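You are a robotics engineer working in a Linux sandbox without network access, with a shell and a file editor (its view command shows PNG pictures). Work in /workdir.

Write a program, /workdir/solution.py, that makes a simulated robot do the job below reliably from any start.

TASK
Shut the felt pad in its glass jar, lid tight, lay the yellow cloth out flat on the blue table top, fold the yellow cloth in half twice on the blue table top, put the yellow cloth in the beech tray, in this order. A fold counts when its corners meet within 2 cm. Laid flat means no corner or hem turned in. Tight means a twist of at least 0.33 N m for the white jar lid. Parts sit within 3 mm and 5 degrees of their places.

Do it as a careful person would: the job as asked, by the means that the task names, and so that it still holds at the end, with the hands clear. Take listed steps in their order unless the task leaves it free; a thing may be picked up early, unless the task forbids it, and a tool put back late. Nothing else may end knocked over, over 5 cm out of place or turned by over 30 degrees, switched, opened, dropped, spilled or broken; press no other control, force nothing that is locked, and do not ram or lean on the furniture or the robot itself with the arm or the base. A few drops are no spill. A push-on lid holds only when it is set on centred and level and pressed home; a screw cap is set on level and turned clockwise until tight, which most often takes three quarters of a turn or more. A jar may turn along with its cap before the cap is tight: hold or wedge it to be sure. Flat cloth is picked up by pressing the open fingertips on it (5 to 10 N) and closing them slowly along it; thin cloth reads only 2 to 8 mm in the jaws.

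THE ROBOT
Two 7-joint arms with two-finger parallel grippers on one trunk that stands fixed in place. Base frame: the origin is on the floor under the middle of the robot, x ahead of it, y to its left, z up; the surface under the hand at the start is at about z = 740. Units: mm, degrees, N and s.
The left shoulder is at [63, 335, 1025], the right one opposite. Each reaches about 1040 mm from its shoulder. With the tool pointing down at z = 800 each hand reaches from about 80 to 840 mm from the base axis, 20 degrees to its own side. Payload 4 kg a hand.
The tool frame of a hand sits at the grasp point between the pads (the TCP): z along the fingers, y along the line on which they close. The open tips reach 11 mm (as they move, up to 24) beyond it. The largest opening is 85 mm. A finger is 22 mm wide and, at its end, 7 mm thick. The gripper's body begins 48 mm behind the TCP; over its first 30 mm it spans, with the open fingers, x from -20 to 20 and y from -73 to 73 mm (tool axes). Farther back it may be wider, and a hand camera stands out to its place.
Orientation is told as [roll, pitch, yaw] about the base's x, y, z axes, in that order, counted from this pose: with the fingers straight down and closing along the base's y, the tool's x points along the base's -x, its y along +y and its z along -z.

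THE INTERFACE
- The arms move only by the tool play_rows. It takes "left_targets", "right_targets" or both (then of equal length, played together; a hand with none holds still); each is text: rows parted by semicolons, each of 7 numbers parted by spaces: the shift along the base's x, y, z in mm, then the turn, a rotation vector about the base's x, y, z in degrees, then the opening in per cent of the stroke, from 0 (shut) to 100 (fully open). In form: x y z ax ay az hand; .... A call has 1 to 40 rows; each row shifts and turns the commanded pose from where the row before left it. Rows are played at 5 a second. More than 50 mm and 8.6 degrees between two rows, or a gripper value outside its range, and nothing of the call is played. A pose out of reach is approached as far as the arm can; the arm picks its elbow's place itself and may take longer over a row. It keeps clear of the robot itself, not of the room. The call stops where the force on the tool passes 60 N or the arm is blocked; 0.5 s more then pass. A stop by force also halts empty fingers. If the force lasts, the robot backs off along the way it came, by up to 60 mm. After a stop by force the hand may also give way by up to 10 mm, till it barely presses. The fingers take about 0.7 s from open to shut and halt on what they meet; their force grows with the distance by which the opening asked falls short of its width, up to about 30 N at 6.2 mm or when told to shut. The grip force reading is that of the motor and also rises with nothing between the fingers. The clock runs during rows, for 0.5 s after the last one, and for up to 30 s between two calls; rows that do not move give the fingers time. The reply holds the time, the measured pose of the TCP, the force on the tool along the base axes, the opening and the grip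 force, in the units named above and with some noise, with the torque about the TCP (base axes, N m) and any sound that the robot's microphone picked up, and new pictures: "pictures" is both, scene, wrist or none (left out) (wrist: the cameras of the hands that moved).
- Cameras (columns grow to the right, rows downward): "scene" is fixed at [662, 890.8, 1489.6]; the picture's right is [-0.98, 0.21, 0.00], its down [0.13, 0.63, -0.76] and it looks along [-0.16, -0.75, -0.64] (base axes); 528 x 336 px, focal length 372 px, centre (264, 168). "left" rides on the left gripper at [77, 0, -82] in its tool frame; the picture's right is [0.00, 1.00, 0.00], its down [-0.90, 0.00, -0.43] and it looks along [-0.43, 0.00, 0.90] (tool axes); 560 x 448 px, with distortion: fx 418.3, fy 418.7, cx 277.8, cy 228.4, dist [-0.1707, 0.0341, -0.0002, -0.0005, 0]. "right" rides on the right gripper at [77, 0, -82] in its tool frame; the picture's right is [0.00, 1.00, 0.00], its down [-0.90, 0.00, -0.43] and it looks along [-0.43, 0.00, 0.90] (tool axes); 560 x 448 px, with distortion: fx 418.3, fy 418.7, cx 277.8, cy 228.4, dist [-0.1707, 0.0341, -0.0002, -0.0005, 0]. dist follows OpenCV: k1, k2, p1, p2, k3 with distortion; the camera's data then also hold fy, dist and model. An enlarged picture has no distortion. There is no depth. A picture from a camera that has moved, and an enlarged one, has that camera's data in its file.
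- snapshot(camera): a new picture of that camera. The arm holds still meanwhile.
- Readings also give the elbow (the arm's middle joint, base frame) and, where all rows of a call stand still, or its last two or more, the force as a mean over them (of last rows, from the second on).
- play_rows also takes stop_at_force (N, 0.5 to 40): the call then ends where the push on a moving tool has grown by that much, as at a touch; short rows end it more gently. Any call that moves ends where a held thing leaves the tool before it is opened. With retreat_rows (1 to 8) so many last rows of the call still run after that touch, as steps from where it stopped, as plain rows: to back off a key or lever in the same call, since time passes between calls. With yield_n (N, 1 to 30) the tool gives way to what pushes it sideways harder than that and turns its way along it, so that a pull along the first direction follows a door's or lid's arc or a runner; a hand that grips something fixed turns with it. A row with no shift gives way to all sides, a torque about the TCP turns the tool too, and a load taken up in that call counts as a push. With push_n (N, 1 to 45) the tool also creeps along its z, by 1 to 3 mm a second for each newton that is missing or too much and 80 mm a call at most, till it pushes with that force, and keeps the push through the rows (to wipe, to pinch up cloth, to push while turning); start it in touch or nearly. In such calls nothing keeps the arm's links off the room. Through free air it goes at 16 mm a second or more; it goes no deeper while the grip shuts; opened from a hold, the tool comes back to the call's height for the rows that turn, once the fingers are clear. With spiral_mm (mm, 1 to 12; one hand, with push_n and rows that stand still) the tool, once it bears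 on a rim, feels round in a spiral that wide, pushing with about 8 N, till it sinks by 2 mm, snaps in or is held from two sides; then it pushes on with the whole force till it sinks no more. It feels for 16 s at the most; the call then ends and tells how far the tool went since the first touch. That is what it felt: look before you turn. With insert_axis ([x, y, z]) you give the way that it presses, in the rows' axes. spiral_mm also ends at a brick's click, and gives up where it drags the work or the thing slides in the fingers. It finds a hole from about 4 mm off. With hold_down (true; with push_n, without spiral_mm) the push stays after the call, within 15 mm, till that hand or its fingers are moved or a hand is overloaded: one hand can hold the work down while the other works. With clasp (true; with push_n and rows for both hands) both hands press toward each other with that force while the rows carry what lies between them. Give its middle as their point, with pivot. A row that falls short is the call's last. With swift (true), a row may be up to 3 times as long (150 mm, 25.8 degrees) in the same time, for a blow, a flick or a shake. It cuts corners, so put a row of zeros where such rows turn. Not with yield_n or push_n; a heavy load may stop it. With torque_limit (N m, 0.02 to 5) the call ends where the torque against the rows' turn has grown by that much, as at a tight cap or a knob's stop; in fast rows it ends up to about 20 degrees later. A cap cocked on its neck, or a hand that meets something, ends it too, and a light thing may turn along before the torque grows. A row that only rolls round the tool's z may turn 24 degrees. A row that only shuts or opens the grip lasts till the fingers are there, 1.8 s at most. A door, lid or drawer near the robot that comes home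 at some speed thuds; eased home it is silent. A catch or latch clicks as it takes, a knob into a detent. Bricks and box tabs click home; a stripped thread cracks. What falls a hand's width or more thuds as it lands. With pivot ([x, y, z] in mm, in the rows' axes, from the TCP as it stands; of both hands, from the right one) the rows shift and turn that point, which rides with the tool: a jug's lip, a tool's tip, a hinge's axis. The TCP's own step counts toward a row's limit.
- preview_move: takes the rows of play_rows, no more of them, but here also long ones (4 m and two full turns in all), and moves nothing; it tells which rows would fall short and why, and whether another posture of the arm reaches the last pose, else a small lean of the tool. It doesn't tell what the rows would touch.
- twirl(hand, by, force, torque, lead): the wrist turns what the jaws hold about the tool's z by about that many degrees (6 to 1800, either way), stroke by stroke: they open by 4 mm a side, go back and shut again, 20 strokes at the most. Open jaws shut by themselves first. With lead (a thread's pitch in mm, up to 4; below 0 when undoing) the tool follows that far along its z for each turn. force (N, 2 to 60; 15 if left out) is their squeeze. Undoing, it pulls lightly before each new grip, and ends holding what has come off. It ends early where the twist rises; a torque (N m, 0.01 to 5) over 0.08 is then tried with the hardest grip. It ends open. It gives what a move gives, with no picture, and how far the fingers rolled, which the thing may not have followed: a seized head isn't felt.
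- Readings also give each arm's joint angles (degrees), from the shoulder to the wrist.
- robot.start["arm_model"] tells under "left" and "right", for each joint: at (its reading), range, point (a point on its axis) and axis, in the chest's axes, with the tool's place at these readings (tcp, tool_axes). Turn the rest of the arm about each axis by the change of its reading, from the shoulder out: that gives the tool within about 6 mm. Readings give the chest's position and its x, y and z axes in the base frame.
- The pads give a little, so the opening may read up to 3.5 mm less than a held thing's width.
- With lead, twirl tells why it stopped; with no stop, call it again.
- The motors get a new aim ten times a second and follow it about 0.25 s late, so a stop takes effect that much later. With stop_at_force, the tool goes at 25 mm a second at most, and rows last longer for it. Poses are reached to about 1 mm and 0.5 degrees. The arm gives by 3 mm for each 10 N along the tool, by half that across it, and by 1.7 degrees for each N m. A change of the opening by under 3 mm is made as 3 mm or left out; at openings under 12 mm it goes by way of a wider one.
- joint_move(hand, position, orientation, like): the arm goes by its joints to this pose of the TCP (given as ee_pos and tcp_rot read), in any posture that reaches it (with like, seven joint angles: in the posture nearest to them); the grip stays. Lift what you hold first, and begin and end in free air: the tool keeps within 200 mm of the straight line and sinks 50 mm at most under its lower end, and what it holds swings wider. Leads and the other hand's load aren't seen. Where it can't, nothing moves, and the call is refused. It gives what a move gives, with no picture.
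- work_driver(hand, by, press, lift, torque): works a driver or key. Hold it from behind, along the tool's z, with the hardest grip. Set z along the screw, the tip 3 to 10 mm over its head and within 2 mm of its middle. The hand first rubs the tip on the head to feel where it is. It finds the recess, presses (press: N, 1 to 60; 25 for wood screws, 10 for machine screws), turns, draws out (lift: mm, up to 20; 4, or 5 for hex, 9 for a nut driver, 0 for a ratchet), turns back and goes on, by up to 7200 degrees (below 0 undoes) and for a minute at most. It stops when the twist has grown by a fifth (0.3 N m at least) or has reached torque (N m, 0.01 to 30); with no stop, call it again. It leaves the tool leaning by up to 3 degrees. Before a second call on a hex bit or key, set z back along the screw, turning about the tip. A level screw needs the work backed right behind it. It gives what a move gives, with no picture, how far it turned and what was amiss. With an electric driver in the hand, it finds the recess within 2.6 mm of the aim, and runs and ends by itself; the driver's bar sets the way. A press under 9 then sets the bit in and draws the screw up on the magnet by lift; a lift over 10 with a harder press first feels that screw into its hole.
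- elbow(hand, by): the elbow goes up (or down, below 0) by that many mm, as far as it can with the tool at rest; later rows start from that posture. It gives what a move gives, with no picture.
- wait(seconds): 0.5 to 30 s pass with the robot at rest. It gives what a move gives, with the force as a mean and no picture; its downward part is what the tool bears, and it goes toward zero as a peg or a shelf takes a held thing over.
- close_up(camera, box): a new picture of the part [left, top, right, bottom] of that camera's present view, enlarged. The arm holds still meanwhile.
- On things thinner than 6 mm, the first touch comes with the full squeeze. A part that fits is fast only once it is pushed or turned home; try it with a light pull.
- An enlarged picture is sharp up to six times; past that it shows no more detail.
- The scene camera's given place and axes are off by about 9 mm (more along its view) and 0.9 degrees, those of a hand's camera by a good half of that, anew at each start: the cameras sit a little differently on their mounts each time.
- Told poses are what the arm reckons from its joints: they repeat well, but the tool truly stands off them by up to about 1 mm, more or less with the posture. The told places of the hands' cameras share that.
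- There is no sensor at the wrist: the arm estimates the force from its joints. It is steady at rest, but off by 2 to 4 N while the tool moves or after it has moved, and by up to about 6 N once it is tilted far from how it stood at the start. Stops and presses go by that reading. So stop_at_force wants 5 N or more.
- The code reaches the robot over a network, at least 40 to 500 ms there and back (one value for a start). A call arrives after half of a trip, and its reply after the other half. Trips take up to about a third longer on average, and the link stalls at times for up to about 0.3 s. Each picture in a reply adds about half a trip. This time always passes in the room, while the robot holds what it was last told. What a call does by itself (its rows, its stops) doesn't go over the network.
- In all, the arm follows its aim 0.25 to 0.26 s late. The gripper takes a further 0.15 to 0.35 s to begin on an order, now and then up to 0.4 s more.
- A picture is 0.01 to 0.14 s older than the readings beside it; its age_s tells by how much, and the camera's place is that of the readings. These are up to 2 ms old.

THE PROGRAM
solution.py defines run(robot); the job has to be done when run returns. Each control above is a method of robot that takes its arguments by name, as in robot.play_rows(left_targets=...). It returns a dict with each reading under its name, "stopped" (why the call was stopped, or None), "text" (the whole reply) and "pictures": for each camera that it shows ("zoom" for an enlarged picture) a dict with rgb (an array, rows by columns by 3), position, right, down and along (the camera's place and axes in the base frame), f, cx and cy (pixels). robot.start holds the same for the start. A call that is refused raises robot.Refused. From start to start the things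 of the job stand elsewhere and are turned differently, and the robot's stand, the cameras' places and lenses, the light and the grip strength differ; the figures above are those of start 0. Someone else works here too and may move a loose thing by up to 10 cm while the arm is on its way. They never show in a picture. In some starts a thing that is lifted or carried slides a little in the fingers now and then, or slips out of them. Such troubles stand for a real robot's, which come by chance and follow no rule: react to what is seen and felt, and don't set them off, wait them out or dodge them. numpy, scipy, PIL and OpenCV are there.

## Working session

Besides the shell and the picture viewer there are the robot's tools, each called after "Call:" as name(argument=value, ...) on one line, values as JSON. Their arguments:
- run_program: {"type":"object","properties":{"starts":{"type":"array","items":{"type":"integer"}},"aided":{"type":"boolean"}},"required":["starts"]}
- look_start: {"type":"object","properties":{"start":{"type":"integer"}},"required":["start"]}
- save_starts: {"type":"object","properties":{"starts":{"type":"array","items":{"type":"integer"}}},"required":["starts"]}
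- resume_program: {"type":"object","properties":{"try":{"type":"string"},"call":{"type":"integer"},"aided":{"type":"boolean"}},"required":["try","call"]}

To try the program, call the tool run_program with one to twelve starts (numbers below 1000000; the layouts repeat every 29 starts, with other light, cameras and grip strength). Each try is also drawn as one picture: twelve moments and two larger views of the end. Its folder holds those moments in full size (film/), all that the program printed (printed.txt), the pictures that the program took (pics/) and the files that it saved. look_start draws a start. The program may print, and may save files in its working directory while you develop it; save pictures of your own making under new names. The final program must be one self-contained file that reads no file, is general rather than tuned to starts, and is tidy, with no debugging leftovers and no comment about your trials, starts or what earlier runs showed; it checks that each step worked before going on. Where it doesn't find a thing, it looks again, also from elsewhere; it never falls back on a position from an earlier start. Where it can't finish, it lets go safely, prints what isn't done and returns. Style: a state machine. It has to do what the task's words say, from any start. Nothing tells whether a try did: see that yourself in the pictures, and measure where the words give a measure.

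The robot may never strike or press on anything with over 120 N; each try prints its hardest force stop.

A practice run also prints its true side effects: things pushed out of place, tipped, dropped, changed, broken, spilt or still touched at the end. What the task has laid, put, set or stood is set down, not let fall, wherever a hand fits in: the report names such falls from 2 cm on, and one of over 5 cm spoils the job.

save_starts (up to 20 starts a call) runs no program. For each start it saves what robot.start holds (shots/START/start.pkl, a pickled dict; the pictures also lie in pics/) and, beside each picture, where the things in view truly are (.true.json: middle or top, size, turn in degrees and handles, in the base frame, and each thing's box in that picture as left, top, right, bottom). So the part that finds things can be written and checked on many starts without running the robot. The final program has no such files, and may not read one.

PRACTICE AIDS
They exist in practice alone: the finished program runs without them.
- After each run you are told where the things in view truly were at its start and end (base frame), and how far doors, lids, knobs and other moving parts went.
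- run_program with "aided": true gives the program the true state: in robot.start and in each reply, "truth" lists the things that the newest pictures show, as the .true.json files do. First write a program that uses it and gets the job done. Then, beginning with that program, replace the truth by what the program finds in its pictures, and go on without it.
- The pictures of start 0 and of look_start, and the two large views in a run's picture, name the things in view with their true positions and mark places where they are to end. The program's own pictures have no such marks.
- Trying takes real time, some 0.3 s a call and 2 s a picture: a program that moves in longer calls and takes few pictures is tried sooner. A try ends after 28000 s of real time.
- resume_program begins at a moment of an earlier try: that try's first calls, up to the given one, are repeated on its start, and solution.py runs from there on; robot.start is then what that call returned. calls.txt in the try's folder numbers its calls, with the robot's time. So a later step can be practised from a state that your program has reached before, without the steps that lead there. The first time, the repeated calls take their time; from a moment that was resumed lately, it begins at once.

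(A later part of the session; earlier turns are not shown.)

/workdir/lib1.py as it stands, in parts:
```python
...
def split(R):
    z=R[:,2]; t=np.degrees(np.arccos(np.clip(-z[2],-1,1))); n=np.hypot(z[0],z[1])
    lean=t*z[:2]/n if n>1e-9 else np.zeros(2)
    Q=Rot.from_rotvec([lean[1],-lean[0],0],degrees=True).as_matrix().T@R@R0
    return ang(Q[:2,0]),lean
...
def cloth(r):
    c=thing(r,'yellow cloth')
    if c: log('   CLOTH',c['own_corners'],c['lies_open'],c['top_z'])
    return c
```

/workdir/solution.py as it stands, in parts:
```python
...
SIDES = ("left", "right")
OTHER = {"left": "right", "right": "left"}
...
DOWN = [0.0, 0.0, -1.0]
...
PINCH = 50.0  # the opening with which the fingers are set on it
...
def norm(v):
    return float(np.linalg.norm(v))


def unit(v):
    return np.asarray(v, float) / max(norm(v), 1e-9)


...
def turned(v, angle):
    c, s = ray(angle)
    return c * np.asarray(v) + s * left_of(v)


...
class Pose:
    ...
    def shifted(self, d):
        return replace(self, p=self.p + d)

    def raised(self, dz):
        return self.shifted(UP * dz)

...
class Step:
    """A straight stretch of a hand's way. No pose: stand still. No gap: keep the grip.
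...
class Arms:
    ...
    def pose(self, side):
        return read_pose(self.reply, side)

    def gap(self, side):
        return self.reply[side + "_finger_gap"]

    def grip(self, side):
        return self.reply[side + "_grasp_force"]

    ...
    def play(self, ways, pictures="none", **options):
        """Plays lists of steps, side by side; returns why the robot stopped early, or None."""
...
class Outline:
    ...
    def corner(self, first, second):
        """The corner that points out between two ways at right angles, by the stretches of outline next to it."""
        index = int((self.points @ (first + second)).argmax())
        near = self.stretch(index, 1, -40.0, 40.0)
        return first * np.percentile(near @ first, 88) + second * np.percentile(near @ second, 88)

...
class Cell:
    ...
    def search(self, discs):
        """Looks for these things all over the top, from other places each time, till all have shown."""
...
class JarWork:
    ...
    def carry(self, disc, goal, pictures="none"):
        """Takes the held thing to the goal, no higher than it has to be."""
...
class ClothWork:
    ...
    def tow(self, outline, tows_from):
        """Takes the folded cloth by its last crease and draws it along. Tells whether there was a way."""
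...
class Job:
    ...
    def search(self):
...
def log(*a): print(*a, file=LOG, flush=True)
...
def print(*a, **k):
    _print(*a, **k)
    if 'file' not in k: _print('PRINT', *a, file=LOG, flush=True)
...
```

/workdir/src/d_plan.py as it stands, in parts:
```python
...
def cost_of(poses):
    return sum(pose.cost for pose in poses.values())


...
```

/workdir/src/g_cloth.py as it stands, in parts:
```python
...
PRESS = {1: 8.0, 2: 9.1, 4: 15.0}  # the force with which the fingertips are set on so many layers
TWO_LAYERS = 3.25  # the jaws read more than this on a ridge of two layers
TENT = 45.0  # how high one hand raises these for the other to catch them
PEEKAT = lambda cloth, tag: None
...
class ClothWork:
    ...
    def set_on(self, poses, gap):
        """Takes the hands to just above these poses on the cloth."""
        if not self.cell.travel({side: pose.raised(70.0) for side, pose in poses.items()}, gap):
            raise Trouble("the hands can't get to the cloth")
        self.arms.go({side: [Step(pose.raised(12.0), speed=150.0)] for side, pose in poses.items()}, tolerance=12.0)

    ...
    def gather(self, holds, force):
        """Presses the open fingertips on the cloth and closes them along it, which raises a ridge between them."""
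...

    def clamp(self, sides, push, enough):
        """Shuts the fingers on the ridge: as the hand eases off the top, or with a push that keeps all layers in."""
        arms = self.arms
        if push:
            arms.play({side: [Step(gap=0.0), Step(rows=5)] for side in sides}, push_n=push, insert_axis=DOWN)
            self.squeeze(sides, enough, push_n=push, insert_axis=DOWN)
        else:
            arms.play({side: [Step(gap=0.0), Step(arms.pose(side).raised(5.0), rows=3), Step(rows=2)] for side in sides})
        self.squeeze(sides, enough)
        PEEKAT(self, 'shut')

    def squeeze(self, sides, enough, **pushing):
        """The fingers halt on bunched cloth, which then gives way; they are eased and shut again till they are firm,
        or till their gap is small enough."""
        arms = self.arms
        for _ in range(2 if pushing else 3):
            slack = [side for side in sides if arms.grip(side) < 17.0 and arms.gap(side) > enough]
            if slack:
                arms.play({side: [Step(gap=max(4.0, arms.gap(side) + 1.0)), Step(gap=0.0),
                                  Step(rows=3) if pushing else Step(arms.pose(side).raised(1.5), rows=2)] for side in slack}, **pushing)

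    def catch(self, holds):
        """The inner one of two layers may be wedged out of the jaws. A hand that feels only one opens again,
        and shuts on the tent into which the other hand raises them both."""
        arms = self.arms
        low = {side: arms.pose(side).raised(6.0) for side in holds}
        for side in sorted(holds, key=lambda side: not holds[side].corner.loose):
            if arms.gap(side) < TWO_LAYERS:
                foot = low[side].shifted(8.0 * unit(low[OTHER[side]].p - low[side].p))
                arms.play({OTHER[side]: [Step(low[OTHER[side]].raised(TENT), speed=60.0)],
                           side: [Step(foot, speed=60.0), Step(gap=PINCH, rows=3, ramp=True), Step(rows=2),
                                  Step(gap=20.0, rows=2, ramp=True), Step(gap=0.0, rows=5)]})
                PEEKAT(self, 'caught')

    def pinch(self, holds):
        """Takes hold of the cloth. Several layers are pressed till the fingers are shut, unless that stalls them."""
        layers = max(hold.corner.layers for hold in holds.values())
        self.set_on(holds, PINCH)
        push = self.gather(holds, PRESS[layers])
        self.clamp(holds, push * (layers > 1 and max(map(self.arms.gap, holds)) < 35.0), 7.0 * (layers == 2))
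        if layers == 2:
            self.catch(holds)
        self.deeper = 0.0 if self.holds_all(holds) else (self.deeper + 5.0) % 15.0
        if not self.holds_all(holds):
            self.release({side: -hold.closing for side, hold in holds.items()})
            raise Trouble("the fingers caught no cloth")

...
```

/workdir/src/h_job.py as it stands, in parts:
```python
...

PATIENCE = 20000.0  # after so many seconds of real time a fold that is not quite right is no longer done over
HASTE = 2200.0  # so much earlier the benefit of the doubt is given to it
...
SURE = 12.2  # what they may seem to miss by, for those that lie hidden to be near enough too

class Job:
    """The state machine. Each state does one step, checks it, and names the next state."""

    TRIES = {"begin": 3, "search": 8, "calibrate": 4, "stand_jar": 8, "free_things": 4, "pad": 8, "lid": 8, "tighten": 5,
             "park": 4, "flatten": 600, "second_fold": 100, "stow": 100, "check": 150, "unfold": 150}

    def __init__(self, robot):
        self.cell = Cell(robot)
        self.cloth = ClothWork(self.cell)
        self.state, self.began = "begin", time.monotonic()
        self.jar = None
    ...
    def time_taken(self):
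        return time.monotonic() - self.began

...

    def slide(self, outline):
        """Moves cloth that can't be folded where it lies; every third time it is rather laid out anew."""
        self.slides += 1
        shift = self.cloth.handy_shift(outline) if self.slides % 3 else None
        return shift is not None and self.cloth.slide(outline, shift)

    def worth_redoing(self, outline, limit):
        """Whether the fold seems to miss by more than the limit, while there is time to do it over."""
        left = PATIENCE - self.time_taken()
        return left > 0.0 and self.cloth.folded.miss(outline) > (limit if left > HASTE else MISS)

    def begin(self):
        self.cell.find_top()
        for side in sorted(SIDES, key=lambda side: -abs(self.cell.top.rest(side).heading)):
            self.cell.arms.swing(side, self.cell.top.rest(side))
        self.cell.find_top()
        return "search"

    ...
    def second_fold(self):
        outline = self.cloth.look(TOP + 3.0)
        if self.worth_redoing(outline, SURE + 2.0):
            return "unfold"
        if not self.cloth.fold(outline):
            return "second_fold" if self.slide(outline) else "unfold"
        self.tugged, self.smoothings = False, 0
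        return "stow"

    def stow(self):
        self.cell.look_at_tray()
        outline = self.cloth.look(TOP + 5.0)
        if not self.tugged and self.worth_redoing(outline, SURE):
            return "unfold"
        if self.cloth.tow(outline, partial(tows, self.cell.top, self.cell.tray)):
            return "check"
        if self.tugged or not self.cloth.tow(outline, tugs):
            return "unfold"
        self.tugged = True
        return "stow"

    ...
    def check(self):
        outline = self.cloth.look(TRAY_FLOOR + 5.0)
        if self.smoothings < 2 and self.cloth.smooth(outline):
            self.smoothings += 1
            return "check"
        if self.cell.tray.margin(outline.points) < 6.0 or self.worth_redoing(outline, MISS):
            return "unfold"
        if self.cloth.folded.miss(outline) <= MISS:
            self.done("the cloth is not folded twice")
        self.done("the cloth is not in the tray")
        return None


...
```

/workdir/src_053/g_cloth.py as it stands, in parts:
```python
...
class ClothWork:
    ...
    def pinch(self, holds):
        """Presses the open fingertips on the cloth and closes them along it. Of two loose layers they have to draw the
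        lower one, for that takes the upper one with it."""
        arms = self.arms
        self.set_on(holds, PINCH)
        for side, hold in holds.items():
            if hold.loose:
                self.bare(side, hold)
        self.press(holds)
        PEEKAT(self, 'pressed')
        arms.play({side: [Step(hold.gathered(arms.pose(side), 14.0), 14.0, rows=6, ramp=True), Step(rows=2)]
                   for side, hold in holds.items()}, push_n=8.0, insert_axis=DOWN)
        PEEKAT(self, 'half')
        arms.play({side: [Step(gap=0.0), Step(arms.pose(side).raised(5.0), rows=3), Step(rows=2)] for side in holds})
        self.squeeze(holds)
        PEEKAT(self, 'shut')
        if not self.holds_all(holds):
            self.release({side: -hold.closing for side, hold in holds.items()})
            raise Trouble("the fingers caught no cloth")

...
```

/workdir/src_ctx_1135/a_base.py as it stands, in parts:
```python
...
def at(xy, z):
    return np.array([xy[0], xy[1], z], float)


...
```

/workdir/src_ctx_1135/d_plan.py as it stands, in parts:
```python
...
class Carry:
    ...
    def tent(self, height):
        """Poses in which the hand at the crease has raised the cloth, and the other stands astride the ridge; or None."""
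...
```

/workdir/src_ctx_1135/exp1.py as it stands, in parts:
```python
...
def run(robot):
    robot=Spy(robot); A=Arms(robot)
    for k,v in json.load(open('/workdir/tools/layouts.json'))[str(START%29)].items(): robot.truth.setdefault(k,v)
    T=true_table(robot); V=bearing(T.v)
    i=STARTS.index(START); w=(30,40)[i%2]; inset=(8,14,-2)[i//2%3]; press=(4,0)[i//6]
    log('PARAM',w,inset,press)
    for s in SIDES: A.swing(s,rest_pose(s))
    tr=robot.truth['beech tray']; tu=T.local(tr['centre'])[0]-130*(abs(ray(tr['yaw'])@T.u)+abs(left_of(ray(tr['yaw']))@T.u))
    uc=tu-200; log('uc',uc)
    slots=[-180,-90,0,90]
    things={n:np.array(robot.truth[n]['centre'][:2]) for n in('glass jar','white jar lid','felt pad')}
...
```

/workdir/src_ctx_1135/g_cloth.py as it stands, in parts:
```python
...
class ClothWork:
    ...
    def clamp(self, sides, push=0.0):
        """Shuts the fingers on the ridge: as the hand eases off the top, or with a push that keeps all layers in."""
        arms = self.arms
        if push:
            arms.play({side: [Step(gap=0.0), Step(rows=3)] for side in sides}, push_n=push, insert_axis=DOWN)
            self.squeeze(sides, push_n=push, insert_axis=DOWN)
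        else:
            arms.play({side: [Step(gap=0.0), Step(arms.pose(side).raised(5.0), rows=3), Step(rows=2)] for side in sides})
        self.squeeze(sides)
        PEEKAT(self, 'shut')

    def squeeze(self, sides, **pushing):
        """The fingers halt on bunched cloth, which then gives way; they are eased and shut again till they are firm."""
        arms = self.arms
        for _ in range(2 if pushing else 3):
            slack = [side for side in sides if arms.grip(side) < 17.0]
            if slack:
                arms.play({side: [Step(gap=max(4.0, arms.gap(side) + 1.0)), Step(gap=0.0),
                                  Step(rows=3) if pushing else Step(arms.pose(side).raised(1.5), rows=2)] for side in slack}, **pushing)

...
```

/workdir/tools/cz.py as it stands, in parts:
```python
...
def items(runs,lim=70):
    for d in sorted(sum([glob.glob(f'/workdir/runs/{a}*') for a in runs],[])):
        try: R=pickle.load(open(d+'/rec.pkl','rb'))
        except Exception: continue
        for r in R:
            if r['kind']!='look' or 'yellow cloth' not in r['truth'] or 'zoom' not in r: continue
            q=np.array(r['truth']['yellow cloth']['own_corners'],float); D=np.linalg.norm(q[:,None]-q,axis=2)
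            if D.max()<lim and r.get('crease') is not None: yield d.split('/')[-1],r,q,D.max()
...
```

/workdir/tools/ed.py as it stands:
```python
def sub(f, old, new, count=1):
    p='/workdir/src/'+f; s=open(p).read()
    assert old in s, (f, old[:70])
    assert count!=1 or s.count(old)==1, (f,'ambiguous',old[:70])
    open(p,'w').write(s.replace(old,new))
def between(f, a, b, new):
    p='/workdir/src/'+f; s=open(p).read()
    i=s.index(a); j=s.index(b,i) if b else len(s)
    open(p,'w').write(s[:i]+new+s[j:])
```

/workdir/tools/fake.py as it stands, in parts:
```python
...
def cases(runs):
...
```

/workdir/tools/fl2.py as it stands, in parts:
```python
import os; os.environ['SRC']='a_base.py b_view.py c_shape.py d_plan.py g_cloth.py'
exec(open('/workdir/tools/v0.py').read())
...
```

View /workdir/out/m.png

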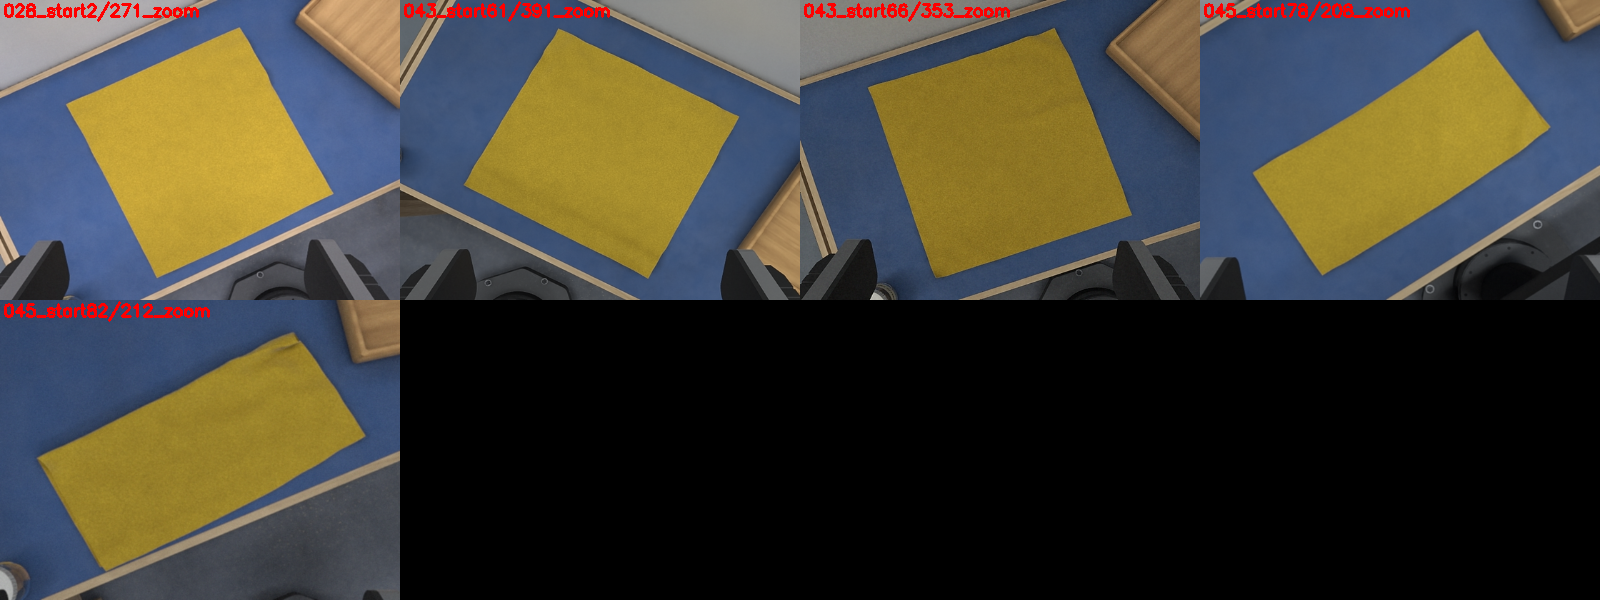

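```bash
cd /workdir && f=runs/077_start221/solution.py; sed -n '/def catch/,/def holds_all/p' $f | cut -c1-170 | head -32; grep -n -E "TENT|HOVER|CATCH" $f | cut -c1-200; echo; grep -n -E "TENT|HOVER|CATCH|tents" src_ctx_1135/d_plan.py | cut -c1-200;  sed -n '/def tents/,/^$/p' src_ctx_1135/d_plan.py | cut -c1-170; python - <<'E'
import re,glob
for d in sorted(glob.glob('runs/077_*')):
    L=open(f'{d}/log.txt').read().split('\n'); st=''; out=[]
    for l in L:
        if l.startswith('STATE'):
            st=l.split()[1]
        if st=='stow' and out and 'LOOK' in l and ' q [' in l:
            import numpy as np
            q=np.array(eval(re.search(r'q (\[\[.*\]\])',l)[1]),float); D=np.linalg.norm(q[:,None]-q,axis=2)
            print(d[14:],round(D.max()),' | '.join(out[:out.index(next(o for o in out if o[:3]=='fol'))+1])); out=[]
        m=re.search(r' (clamp|squeeze|follow|catch)<',l)
        if st=='second_fold' and m: out.append(m[1][:3]+' '+' '.join(s+g for s,g in re.findall(r'\|([lr]) [^|]*gap ([\d./]+)',l) if not g.startswith(('60','59','61'))))
E
```

```text
    def catch(self, side):
        """Shuts the hand's fingers on the tent into which the other hand raises the cloth."""
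        arms = self.arms
        arms.play({OTHER[side]: [Step(arms.pose(OTHER[side]).raised(50.0), speed=60.0), Step(rows=2)], side: [Step(gap=60.0)]})
        PEEKAT(self, 'tent')
        arms.play({side: [Step(gap=20.0, rows=2, ramp=True), Step(gap=0.0, rows=4)]})
        self.squeeze([side])

    def pinch(self, holds):
        """Takes hold of the cloth. Several layers are pressed till the fingers are shut, unless that stalls them.
        Of loose layers a pinch gets only the upper one, so a hand at such an edge waits for the other to raise them."""
        firm = {side: hold for side, hold in holds.items() if not hold.corner.loose}
        layers = max(hold.corner.layers for hold in holds.values())
        self.set_on(holds, PINCH)
        push = self.gather(firm, PRESS[layers])
        self.clamp(firm, push * (layers > 1 and max(map(self.arms.gap, firm)) < 35.0))
        for side in holds.keys() - firm.keys():
            self.catch(side)
        self.deeper = 0.0 if self.holds_all(holds) else (self.deeper + 5.0) % 15.0
        if not self.holds_all(holds):
            self.release({side: -hold.closing for side, hold in holds.items()})
            raise Trouble("the fingers caught no cloth")

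    def holds_all(self, holds):

10:TENTS = (70.0, 95.0, 45.0)  # how high one hand raises the once folded cloth for the other to catch it, in the order of choice
11:CATCH = 28.0  # how far from the loose edge it is caught
201:    def tents(self):
203:        return list(itertools.islice(filter(None, map(self.tent, TENTS)), 2)) if self.loose else []
209:        if self.loose and not self.tents():
348:    return [Corner(end, way, left_of(along), inset=CATCH if free else 11.0, outer=-PINCH / 2, exact=True,
    def tents(self):
        """The tent for the first catch and the one for a second, as far as they are needed and can be had."""
        return list(itertools.islice(filter(None, map(self.tent, TENTS)), 2)) if self.loose else []

204 21 cla r2.7/34 | cat r2.7/35 | cat l3.6/35 | fol l3.6/35 r2.7/34
205 230 cla r3.7/7 | squ r2.8/20 | cat r2.8/20 | cat l1.2/20 | cla r3.7/6 | squ r1.6/20 | cat r1.6/20 | cat l2.5/20 | fol l2.5/20 r1.6/20
205 60 cla r5.6/3 | squ r4.0/20 | cat r4.0/20 | cat l5.3/20 | fol l4.7/20 r4.0/20
207 26 cla l3.2/42 | cat l3.2/42 | cat r4.0/41 | fol l3.2/41 r4.0/42
212 33 cla l4.3/10 | squ l2.9/32 | cat l2.9/33 | cat r3.6/12 | squ r3.1/32 | fol l2.9/32 r3.1/33
212 19 cla l1.9/11 | squ l1.6/33 | cat l1.6/33 | cat r3.1/33 | fol l1.6/33 r3.1/33
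213 105 cla r4.8/9 | squ r3.6/33 | cat r3.6/34 | cat l2.9/7 | squ l2.5/34 | fol l2.5/34 r3.6/34
216 32 cla r4.3/9 | squ r3.2/39 | cat r3.2/39 | cat l4.3/12 | squ l3.6/39 | fol l3.6/38 r2.9/39
216 198 cla l3.6/6 | squ l2.2/39 | cat l2.2/39 | cat r2.9/7 | squ r2.5/39 | fol l2.2/38 r2.5/39
219 44 cla r6.8/9 | squ r3.9/31 | cat r3.6/31 | cat l0.0/26 | cla r4.7/4 | squ r3.1/31 | cat r3.1/31 | cat l14.0/30 | fol l14.0/29 r3.1/32
221 13 cla r3.2/44 | cat r3.2/44 | cat l4.5/44 | fol l3.8/44 r3.2/44
221 15 cla r4.8/11 | squ r3.2/44 | cat r3.2/44 | cat l5.1/44 | fol l4.8/43 r3.2/43
223 45 cla r6.5/11 | squ r4.3/27 | cat r4.3/27 | cat l3.6/27 | fol l3.6/27 r4.3/26
224 22 cla l2.9/36 | cat l2.9/35 | cat r4.1/35 | fol l2.9/36 r4.1/36
224 291 cla r4.1/4 | squ r2.0/36 | cat r2.0/35 | cat l2.9/11 | squ l2.3/36 | fol l2.3/36 r2.0/36
224 27 cla l2.9/35 | cat l2.9/36 | cat r4.1/36 | fol l2.9/36 r4.1/36
224 64 cla l4.3/9 | squ l3.2/36 | cat l3.2/36 | cat r3.5/36 | fol l3.2/36 r3.5/36
225 57 cla l4.0/11 | squ l3.1/37 | cat l3.1/36 | cat r4.0/10 | squ r3.6/37 | fol l3.1/37 r3.6/37
```

```bash
cd /workdir && cp -r src src_ctx_1210 && for d in runs/079_*; do grep -a STATE $d/log.txt | tail -1 | cut -c1-100; done | head -12; python - <<'E'
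import sys,re; sys.path.insert(0,'/workdir/tools')
from ed import *
g='g_cloth.py'
sub(g,'''TWO_LAYERS = 3.25  # the jaws read more than this on a ridge of two layers''','''TWO_LAYERS = 2.95  # the jaws read more than this on a ridge of two layers''')
sub(g,'''    def clamp(self, sides, push, enough):''','''    def clamp(self, sides, push):''')
sub(g,'''self.squeeze(sides, enough, push_n=push, insert_axis=DOWN)''','''self.squeeze(sides, push_n=push, insert_axis=DOWN)''')
sub(g,'''        self.squeeze(sides, enough)\n''','''        self.squeeze(sides)\n''')
sub(g,'''    def squeeze(self, sides, enough, **pushing):
        """The fingers halt on bunched cloth, which then gives way; they are eased and shut again till they are firm,
        or till their gap is small enough."""''','''    def squeeze(self, sides, **pushing):
        """The fingers halt on bunched cloth, which then gives way; they are eased and shut again till they are firm."""''')
sub(g,''' if arms.grip(side) < 17.0 and arms.gap(side) > enough]''',''' if arms.grip(side) < 17.0]''')
between(g,'    def catch(self, holds):','    def pinch(self, holds):','''    def catch(self, side):
        """The inner one of two loose layers has been wedged out of the jaws. They open again,
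        and shut on the tent into which the other hand raises both layers."""
        arms = self.arms
        own, other = (arms.pose(hand).raised(6.0) for hand in (side, OTHER[side]))
        arms.play({OTHER[side]: [Step(other.raised(TENT), speed=60.0)],
                   side: [Step(own.shifted(8.0 * unit(other.p - own.p)), speed=60.0), Step(gap=PINCH, rows=3, ramp=True),
                          Step(rows=2), Step(gap=20.0, rows=2, ramp=True), Step(gap=0.0, rows=5)]})

''')
sub(g,''', 7.0 * (layers == 2))
        if layers == 2:
            self.catch(holds)
''',''')
        for side, hold in holds.items():
            if hold.corner.loose and self.arms.gap(side) < TWO_LAYERS:
                self.catch(side)
''')
s=open('src/'+g).read(); s=re.sub(r'(?m)^ *PEEKAT.*\n','',s); open('src/'+g,'w').write(s)
h='h_job.py'
between(h,'PATIENCE = ','\n\nclass Job','''PATIENCE = 4300.0  # after so many seconds of real time a fold that is not quite right is no longer done over
OVERTIME = 250.0  # and so much later the work ends
MISS = 16.5  # the most by which the corners of a fold may seem to miss each other, as some of them lie hidden
''')
between(h,'    def worth_redoing','    def begin','''    def worth_redoing(self, outline):
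        """Whether the corners of the fold seem to miss each other by too much, while there is time to do it over."""
        miss = self.cloth.folded.miss(outline)
        print(f"{self.state}: the corners seem to meet within {miss:.0f} mm")
        return miss > MISS and self.time_taken() < PATIENCE

''')
sub(h,'outline, SURE + 2.0)','outline)'); sub(h,'outline, SURE)','outline)'); sub(h,'outline, MISS)','outline)')
E
sed -n '/def clamp/,/def holds_all/p' src/g_cloth.py; sed -n 1,12p src/h_job.py; tools/b.sh; grep -n -i -E "peek|truth|spy|imwrite|open\(|pickle|trial|start [0-9]|debug|todo" solution.py; awk 'length>140' solution.py | wc -l; python -m pyflakes solution.py 2>&1 | head; sed -n 1,45p solution.py
```

```text
STATE flatten n=291 t=664.3 real=1126
STATE flatten n=243 t=658.6 real=1191
STATE unfold n=345 t=807.2 real=1594
STATE flatten n=274 t=678.1 real=1321
STATE flatten n=258 t=674.9 real=1205
STATE unfold n=293 t=770.9 real=1234
STATE unfold n=306 t=718.6 real=1392
STATE flatten n=309 t=674.1 real=1109
STATE unfold n=267 t=658.4 real=1166
STATE unfold n=299 t=745.7 real=1408
STATE flatten n=296 t=693.2 real=1139
STATE unfold n=285 t=734.1 real=1293
    def clamp(self, sides, push):
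        """Shuts the fingers on the ridge: as the hand eases off the top, or with a push that keeps all layers in."""
        arms = self.arms
        if push:
            arms.play({side: [Step(gap=0.0), Step(rows=5)] for side in sides}, push_n=push, insert_axis=DOWN)
            self.squeeze(sides, push_n=push, insert_axis=DOWN)
        else:
            arms.play({side: [Step(gap=0.0), Step(arms.pose(side).raised(5.0), rows=3), Step(rows=2)] for side in sides})
        self.squeeze(sides)

    def squeeze(self, sides, **pushing):
        """The fingers halt on bunched cloth, which then gives way; they are eased and shut again till they are firm."""
        arms = self.arms
        for _ in range(2 if pushing else 3):
            slack = [side for side in sides if arms.grip(side) < 17.0]
            if slack:
                arms.play({side: [Step(gap=max(4.0, arms.gap(side) + 1.0)), Step(gap=0.0),
                                  Step(rows=3) if pushing else Step(arms.pose(side).raised(1.5), rows=2)] for side in slack}, **pushing)

    def catch(self, side):
        """The inner one of two loose layers has been wedged out of the jaws. They open again,
        and shut on the tent into which the other hand raises both layers."""
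        arms = self.arms
        own, other = (arms.pose(hand).raised(6.0) for hand in (side, OTHER[side]))
        arms.play({OTHER[side]: [Step(other.raised(TENT), speed=60.0)],
                   side: [Step(own.shifted(8.0 * unit(other.p - own.p)), speed=60.0), Step(gap=PINCH, rows=3, ramp=True),
                          Step(rows=2), Step(gap=20.0, rows=2, ramp=True), Step(gap=0.0, rows=5)]})

    def pinch(self, holds):
        """Takes hold of the cloth. Several layers are pressed till the fingers are shut, unless that stalls them."""
        layers = max(hold.corner.layers for hold in holds.values())
        self.set_on(holds, PINCH)
        push = self.gather(holds, PRESS[layers])
        self.clamp(holds, push * (layers > 1 and max(map(self.arms.gap, holds)) < 35.0))
        for side, hold in holds.items():
            if hold.corner.loose and self.arms.gap(side) < TWO_LAYERS:
                self.catch(side)
        self.deeper = 0.0 if self.holds_all(holds) else (self.deeper + 5.0) % 15.0
        if not self.holds_all(holds):
            self.release({side: -hold.closing for side, hold in holds.items()})
            raise Trouble("the fingers caught no cloth")

    def holds_all(self, holds):


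# ---------------------------------------------------------------- the job

PATIENCE = 4300.0  # after so many seconds of real time a fold that is not quite right is no longer done over
OVERTIME = 250.0  # and so much later the work ends
MISS = 16.5  # the most by which the corners of a fold may seem to miss each other, as some of them lie hidden


class Job:
    """The state machine. Each state does one step, checks it, and names the next state."""

2326 solution.py
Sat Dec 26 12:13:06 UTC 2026
1505:        peek = next(filter(None, (table.first(side, [pose.raised(lift) for pose in offers
1508:        if peek is None:
1510:        self.carry(disc, peek, pictures="wrist")
1515:        over = replace(peek, p=at(cell.places[JAR], z))
1516:        self.arms.go({side: [Step(peek.raised(max(0.0, disc.grip + 72.0 - peek.p[2])), speed=150.0),
1517:                             Step(over.raised(max(disc.grip + 72.0, peek.p[2]) - z), speed=150.0), Step(rows=2)]}, pictures="wrist")
3
python3.13: No module named pyflakes
"""Shut the pad in its jar, lay the cloth flat, fold it twice and put it in the tray."""
import contextlib
import heapq
import itertools
import time
from dataclasses import dataclass, field, replace
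from functools import cached_property, lru_cache, partial

import cv2
import numpy as np
from scipy import ndimage
from scipy.optimize import least_squares
from scipy.spatial.distance import cdist
from scipy.spatial.transform import Rotation

SIDES = ("left", "right")
OTHER = {"left": "right", "right": "left"}
SHOULDER = {"left": np.array([63.0, 335.0, 1025.0]), "right": np.array([63.0, -335.0, 1025.0])}
UPPER_ARM, FOREARM, WRIST = 420.8, 314.3, 309.5
STROKE = 85.0
TOP = 740.0
TRAVEL = TOP + 150.0
CAMERA = np.array([77.0, 0.0, -82.0])
UP = np.array([0.0, 0.0, 1.0])
DOWN = [0.0, 0.0, -1.0]
BLUE_TINTS = np.array([-0.28, -0.38])
TRAY_RIM, TRAY_FLOOR, TRAY_HALF = TOP + 35.0, TOP + 6.0, np.array([130.0, 125.0])
TOP_HALF = np.array([500.0, 232.0])
CLOTH = np.array([376.0, 347.0])  # its sides as it mostly lies
FLAT = np.array([375.0, 354.0])  # and without any ripple
PINCH = 50.0  # the opening with which the fingers are set on it

# Balls (x, y, z, radius) in the tool frame that enclose a hand and its camera.
HAND = np.array([[0, 0, 8, 16], [0, 45, -55, 28], [0, -45, -55, 28], [0, 0, -125, 42], [-38, 0, -105, 24],
                 [80, 0, -100, 24], [55, 22, -155, 30], [55, -22, -155, 30], [0, 0, -220, 46],
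                 [0, 0, -WRIST, 52]], float)
RADII = np.concatenate([HAND[:, 3], [76.0], np.full(9, 60.0)])  # with those round the shoulder and the links
STAND = np.array([165.0, 470.0, 890.0])  # the front, the ends and the top of the plate that the arms stand on
POST = 45.0  # the room to be left round the robot's middle


class Trouble(Exception):
    """A step did not work; the state machine decides how to go on."""
```

```bash
cd /workdir && python - <<'E'
import sys,re; sys.path.insert(0,'/workdir/tools')
from ed import *
g='g_cloth.py'
between(g,'    def catch(self, side):','        self.deeper = 0.0 if self.holds_all','''    def catch(self, side, hold):
        """Shuts the hand's fingers on the tent into which the other hand raises the cloth, which draws the hem in a little."""
        arms = self.arms
        other = arms.pose(OTHER[side])
        foot = hold.shifted(at(8.0 * unit((other.p - hold.p)[:2]), 10.0))
        arms.play({OTHER[side]: [Step(other.raised(TENT), speed=60.0)],
                   side: [Step(foot, 60.0, rows=5, ramp=True), Step(rows=3), Step(gap=20.0, rows=2, ramp=True), Step(gap=0.0, rows=5)]})
        self.squeeze([side])

    def pinch(self, holds):
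        """Takes hold of the cloth. Several layers are pressed till the fingers are shut, unless that stalls them.
        The inner one of two loose layers may be wedged out of the jaws; then they are caught on a tent.
        Since neither way is sure, every other time they are left for the tent from the outset."""
        layers = max(hold.corner.layers for hold in holds.values())
        loose = {side: hold for side, hold in holds.items() if hold.corner.loose}
        firm = {side: hold for side, hold in holds.items() if side not in loose or not self.by_tent}
        self.by_tent ^= bool(loose)
        self.set_on(holds, PINCH)
        push = self.gather(firm, PRESS[layers])
        self.clamp(firm, push * (layers > 1 and max(map(self.arms.gap, firm)) < 35.0))
        for side, hold in loose.items():
            if side not in firm or self.arms.gap(side) < TWO_LAYERS:
                self.catch(side, hold)
''')
sub(g,'''        self.deeper = 0.0

    def zone''','''        self.deeper, self.by_tent = 0.0, False

    def zone''')
sub(g,'TENT = 45.0','TENT = 50.0')
sub('h_job.py','PATIENCE = 4300.0','PATIENCE = 4500.0')
E
tools/b.sh; awk 'length>140 {print FILENAME":"FNR": "$0}' src/[a-h]_*.py; sed -n '/^class Step/,/^class /p' src/a_base.py | head -16; sed -n '/def rows_for/,/return/p;/def rows(/,/return/p' src/a_base.py | head -40; grep -n -A12 "^class Hold" src/*.py | cut -c1-150; python - <<'E'
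import ast,re,collections
s=open('/workdir/solution.py').read(); t=ast.parse(s)
words=collections.Counter(re.findall(r'[A-Za-z_]\w*',s))
names=set()
for n in ast.walk(t):
    if isinstance(n,(ast.FunctionDef,ast.ClassDef)): names.add(n.name)
    if isinstance(n,ast.Name) and isinstance(n.ctx,ast.Store): names.add(n.id)
    if isinstance(n,ast.Attribute) and isinstance(n.ctx,ast.Store): names.add(n.attr)
    if isinstance(n,ast.alias): names.add(n.asname or n.name)
    if isinstance(n,ast.arg): names.add(n.arg)
print('once:',[n for n in names if words[n]<2])
E
cat tools/fake.py | tail -25 | cut -c1-160
```

```text
2331 solution.py
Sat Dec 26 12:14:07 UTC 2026
src/d_plan.py:37:     for angle in corner.angle + np.array([0.0, 9.0, -9.0] if corner.exact else [0.0, 15.0, -15.0, 30.0, -30.0, 45.0, -45.0, 67.0, -67.0, 90.0]):
src/d_plan.py:200:                      (over, TOP + 90.0, 1.0), (over, TOP + 220.0, 1.0), ((over + hub) / 2, height, 1.0), (hub, height, 0.5), (hub, height, 0.0)]
src/d_plan.py:446:                 found.append((hold.cost + tow.cost + np.mean([cost_of(poses) for poses in route]), holds, route, turned(-hold.closing, carry.turn)))
class Step:
    """A straight stretch of a hand's way. No pose: stand still. No gap: keep the grip.
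    The hand turns the short way round, unless it may `unwind` its wrist."""
    pose: Pose = None
    gap: float = None
    speed: float = 230.0
    rows: int = 1
    ramp: bool = False
    unwind: bool = False


def rows_between(start, goal, swing, first_gap, last_gap, count):
    """Rows of shift, turn and opening (mm) from one pose to another, the heading changing by `swing`."""
    rows, axes = [], start.axes
    for part in np.arange(1, count + 1) / count:
        tool = Pose(goal.p, start.heading + swing * part, start.lean + (goal.lean - start.lean) * part).axes
once: ['__post_init__', '__lt__']
    def preview_move(s,**k):
        s.pv+=1
        for t in k.values():
            x=np.array([r.split() for r in t.split(';')],float); s.most=np.maximum(getattr(s,'most',0),[len(x),np.linalg.norm(x[:,:3],axis=1).sum(),np.linalg.no
        return dict(text='every row is in reach',stopped=None)
    def joint_move(s,hand,position,orientation,like):
        s.P[hand]=(np.array(position),Rotation.from_euler('xyz',orientation,degrees=True).as_matrix()@np.diag([-1.,1,-1])); print('   JM',hand); return s.reply(
    def wait(s,**k): return s.reply()
def cases(runs):
    for d in sorted(sum([glob.glob(f'/workdir/runs/{a}*' if 'start' not in a else f'/workdir/runs/{a}') for a in runs],[])):
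        if not os.path.exists(d+'/rec.pkl'): continue
        S=pickle.load(open(d+'/states.pkl','rb'))
        for r in pickle.load(open(d+'/rec.pkl','rb')):
            if r['kind']!='look': continue
            st=fancy(S[max(n for n in S if n<=r['n'])]); R=Fake(); job=Job(R)
            vars(job.cell).update(st['cell']); vars(job.cloth).update(st['cloth']); vars(job).update(st['job'])
            R.P={h:(job.cell.top.rest(h).p,job.cell.top.rest(h).axes) for h in SIDES}; job.cell.arms.reply=R.reply()
            O=Outline(r['points']); job.cell.outline=O
            yield d.split('/')[-1],r,st['state'],job,O,R
if __name__=='__main__':
    for name,r,state,job,O,R in cases(sys.argv[1:]):
        t=time.time(); P=[]; f=job.cloth.lay_down; job.cloth.lay_down=lambda p:(P.append(p),f(p)); job.cloth.look=lambda *a:O; job.cell.look_at_tray=lambda:0
        try: nxt=getattr(job,state)()
        except Trouble as e: nxt='TROUBLE '+str(e)
        print(name,r['n'],state,f'{O.share:.2f}','->',nxt,[f'{p.carry.span:.0f}/{p.lay.span:.0f} {[(h[0],*job.cell.top.local(x.point).astype(int).tolist()) for 
```

```bash
cd /workdir && sed -n '30,40p;197,202p;440,448p' src/d_plan.py | cut -c1-170; head -8 tools/fake.py | cut -c1-200; grep -n -B1 -A8 "^class Grasp\|^class Grip\|^class .*(Pose)" src/*.py | cut -c1-150 | head -30
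```

```text
def pinch_offers(corner, outline, sense, fussy):
    """Ways to pinch the cloth at a corner, with the camera to one side (sense 1 or -1) of the closing line.
    The hand leans only across that line, so that both fingertips touch."""
    slides = sorted(itertools.product(range(0, 61, 6), range(0, 31, 6)), key=norm)
    half = PINCH / 2
    gather = (half - 7.0) * (corner.outer > -half)
    offers = []
    for angle in corner.angle + np.array([0.0, 9.0, -9.0] if corner.exact else [0.0, 15.0, -15.0, 30.0, -30.0, 45.0, -45.0, 67.0, -67.0, 90.0]):
        c, s = ray(angle)
        closing = c * corner.inward + s * corner.along
        first = corner.point + corner.along * (corner.inset + abs(s) * half) + corner.inward * (corner.outer + abs(c) * half)
            front = table.point(table.local(lay.area.centre)[0] + aside, -table.half[1] - 22.0)
            over = front + table.v * reach
            marks = [(hub, height, 0.0), ((hub + front) / 2, height, 0.5), (front, height, 1.0), (front, TOP + 200.0, 1.0),
                     (over, TOP + 90.0, 1.0), (over, TOP + 220.0, 1.0), ((over + hub) / 2, height, 1.0), (hub, height, 0.5), (hub, height, 0.0)]
            route = self.route((self.points(xy, short * part), z, short * part) for xy, z, part in marks)
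            if route:
        (side, hold), = holds.items()
        for tow in sorted(tows_from(hold.point, -hold.closing, length), key=lambda tow: tow.cost)[:4]:
            carry = Carry(table, holds, tow.turns[-1])
            marks = [({side: xy}, z, carry.turn - turn) for xy, z, turn in zip(tow.places, tow.heights, tow.turns)]
            route = carry.route([({side: hold.point}, max(TOP + 20.0, tow.heights[0] - 30.0), carry.turn), *marks[:-1], (*marks[-1], 34.0)])
            if route:
                found.append((hold.cost + tow.cost + np.mean([cost_of(poses) for poses in route]), holds, route, turned(-hold.closing, carry.turn)))
    return [item[1:] for item in sorted(found, key=lambda item: item[0])]
# a purely kinematic stand-in for the robot, for smoke tests of the planner on recorded outlines
import os,sys,pickle,time,glob,re
os.chdir('/tmp'); src=open('/workdir/solution.py').read(); exec(src.split('# ================================================================ dev only')[0])
MODE=dict(pics=())
exec(src[src.index('def plain(x)'):src.index('STATES = {}')])
np.set_printoptions(precision=1,suppress=True,linewidth=200)
class Fake:
    Refused=KeyError
src/d_plan.py-14-@dataclass
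src/d_plan.py:15:class Pinch(Pose):
src/d_plan.py-16-    """Open fingertips on the cloth at a corner: the way that they gather it, how far the hand follows,
src/d_plan.py-17-    the place where they end up holding it, and that point of the tool."""
src/d_plan.py-18-    corner: Corner = None
src/d_plan.py-19-    closing: np.ndarray = None
src/d_plan.py-20-    gather: float = 0.0
src/d_plan.py-21-    point: np.ndarray = None
src/d_plan.py-22-    tip: np.ndarray = None
src/d_plan.py-23-
```

```bash
cd /workdir && python - <<'E'
import sys,re; sys.path.insert(0,'/workdir/tools')
from ed import *
d='d_plan.py'
sub(d,'''    for angle in corner.angle + np.array([0.0, 9.0, -9.0] if corner.exact else [0.0, 15.0, -15.0, 30.0, -30.0, 45.0, -45.0, 67.0, -67.0, 90.0]):''',
'''    angles = [0.0, 9.0, -9.0] if corner.exact else [0.0, 15.0, -15.0, 30.0, -30.0, 45.0, -45.0, 67.0, -67.0, 90.0]
    for angle in corner.angle + np.array(angles):''')
sub(d,'''((over + hub) / 2, height, 1.0), (hub, height, 0.5), (hub, height, 0.0)]''','''((over + hub) / 2, height, 1.0),
                     (hub, height, 0.5), (hub, height, 0.0)]''')
sub(d,'''                found.append((hold.cost + tow.cost + np.mean([cost_of(poses) for poses in route]), holds, route, turned(-hold.closing, carry.turn)))''',
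'''                cost = hold.cost + tow.cost + np.mean([cost_of(poses) for poses in route])
                found.append((cost, holds, route, turned(-hold.closing, carry.turn)))''')
E
tools/b.sh dev.py && cat > /tmp/t1.py <<'E'
import sys; sys.path.insert(0,'/workdir/tools'); sys.argv=['x']
exec(open('/workdir/tools/fake.py').read().split("if __name__")[0])
for by in (False,True):
  for name,r,state,job,O,R in cases(['079_start369']):
    if state=='flatten' or state=='unfold': continue
    if by and state!='second_fold': continue
    job.cloth.by_tent=by; job.began=time.monotonic(); job.cloth.look=lambda *a:O; job.cell.look_at_tray=lambda:0
    f=R.play_rows
    def pr(**k):
        if state=='second_fold' and by and R.__dict__.setdefault('c',0)<14: R.c+=1; print('   ',{a:(b if not isinstance(b,str) else b.count(';')+1) for a,b in k.items()}, [k.get(h+'_targets','').split(';')[0] for h in SIDES])
        return f(**k)
    R.play_rows=pr
    try: nxt=getattr(job,state)()
    except Trouble as e: nxt='TROUBLE '+str(e)
    print(by,name,state,'->',nxt,job.cloth.by_tent)
E
python /tmp/t1.py 2>&1 | cut -c1-220; tools/b.sh; python -c "
import importlib.util as u; s=u.spec_from_file_location('s','/workdir/solution.py'); m=u.module_from_spec(s); import sys; sys.modules['s']=m; s.loader.exec_module(m); print(m.PATIENCE,m.OVERTIME)"; cp solution.py final_tried.py
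```

```text
2474 solution.py
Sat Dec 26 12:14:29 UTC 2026
Traceback (most recent call last):
  File "/tmp/t1.py", line 13, in <module>
    try: nxt=getattr(job,state)()
             ~~~~~~~~~~~~~~~~~~^^
  File "<string>", line 2295, in second_fold
  File "<string>", line 2210, in worth_redoing
  File "<string>", line 1684, in miss
  File "<string>", line 1685, in <genexpr>
  File "<string>", line 1679, in lags
  File "<string>", line 674, in shortfall
AttributeError: 'NoneType' object has no attribute 'yellow'
2334 solution.py
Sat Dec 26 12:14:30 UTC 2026
4500.0 250.0
```

```bash
cd /workdir && tools/b.sh dev.py && sed -i 's/^for by in (False,True):/Job.worth_redoing=lambda *a:False; ClothWork.smooth=lambda *a:False; Fold.miss=lambda *a:5.0\nfor by in (False,True):/' /tmp/t1.py && python /tmp/t1.py 2>&1 | cut -c1-220; tools/b.sh; cp solution.py final_tried.py; grep -n "Outline(" solution.py | cut -c1-150; tail -5 solution.py
```

```text
2474 solution.py
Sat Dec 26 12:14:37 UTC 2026
False 079_start369 second_fold -> stow True
False 079_start369 stow -> check False
    {'pictures': 1, 'left_targets': 17, 'right_targets': 17} ['0.000 0.000 0.000 0.000 0.000 0.000 100.000', '0.000 0.000 0.000 0.000 0.000 0.000 100.000']
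    {'pictures': 1, 'left_targets': 2, 'right_targets': 2} ['-0.000 -0.001 -28.998 0.000 0.000 0.001 58.824', '-0.002 -0.002 -28.998 0.000 0.000 -0.001 58.824']
    {'pictures': 1, 'right_targets': 9, 'push_n': 14.1, 'insert_axis': [0.0, 0.0, -1.0]} ['', '0.000 0.000 0.000 0.000 0.000 0.000 58.824']
    {'pictures': 1, 'right_targets': 4, 'push_n': 14.1, 'insert_axis': [0.0, 0.0, -1.0]} ['', '0.000 0.000 0.000 0.000 0.000 0.000 58.824']
    {'pictures': 1, 'right_targets': 4, 'push_n': 14.1, 'insert_axis': [0.0, 0.0, -1.0]} ['', '0.000 0.000 0.000 0.000 0.000 0.000 58.824']
    {'pictures': 1, 'right_targets': 8, 'push_n': 15.1, 'insert_axis': [0.0, 0.0, -1.0]} ['', '0.000 0.000 0.555 0.000 0.000 0.000 51.765']
    {'pictures': 1, 'right_targets': 6, 'push_n': np.float64(15.1), 'insert_axis': [0.0, 0.0, -1.0]} ['', '0.000 0.000 0.000 0.000 0.000 0.000 0.000']
    {'pictures': 1, 'right_targets': 15, 'left_targets': 15} ['-0.017 -1.600 -0.400 0.000 0.000 -0.000 61.176', '0.000 0.000 10.000 0.000 0.000 0.000 0.000']
    {'pictures': 1, 'left_targets': 15, 'right_targets': 15} ['-1.458 4.016 36.333 0.000 0.000 -0.000 0.000', '-1.500 0.015 8.668 0.000 0.000 -0.000 0.000']
    {'pictures': 1, 'left_targets': 10, 'right_targets': 10} ['22.774 24.276 0.105 -0.001 1.697 -0.000 0.000', '21.076 23.278 -0.458 2.546 -2.545 0.000 0.000']
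    {'pictures': 1, 'left_targets': 19, 'right_targets': 19} ['-0.001 0.001 -16.668 0.001 0.000 -0.000 0.000', '1.024 1.025 -15.831 -2.828 2.828 0.001 0.000']
    {'pictures': 1, 'left_targets': 3, 'right_targets': 3} ['-4.714 -4.714 -7.687 0.001 0.000 0.000 0.000', '-4.714 -4.714 -7.684 0.002 0.001 0.000 0.000']
    {'pictures': 1, 'left_targets': 13, 'right_targets': 13} ['1.182 1.183 1.858 0.000 0.000 0.000 7.059', '1.183 1.183 1.858 0.000 0.000 0.000 7.059']
True 079_start369 second_fold -> stow False
2334 solution.py
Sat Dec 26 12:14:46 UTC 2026
616:        return Outline(np.column_stack([np.interp(marks, lengths, points[:, k]) for k in (0, 1)]), *seen)
1052:            costs[key] = min(map(cost_of, pinches(table, middle_line(strip, lane.way), Outline(strip), 3.0)), default=None)
2023:            moved = Outline(outline.points + shift)
        return None


def run(robot):
    Job(robot).run()
```

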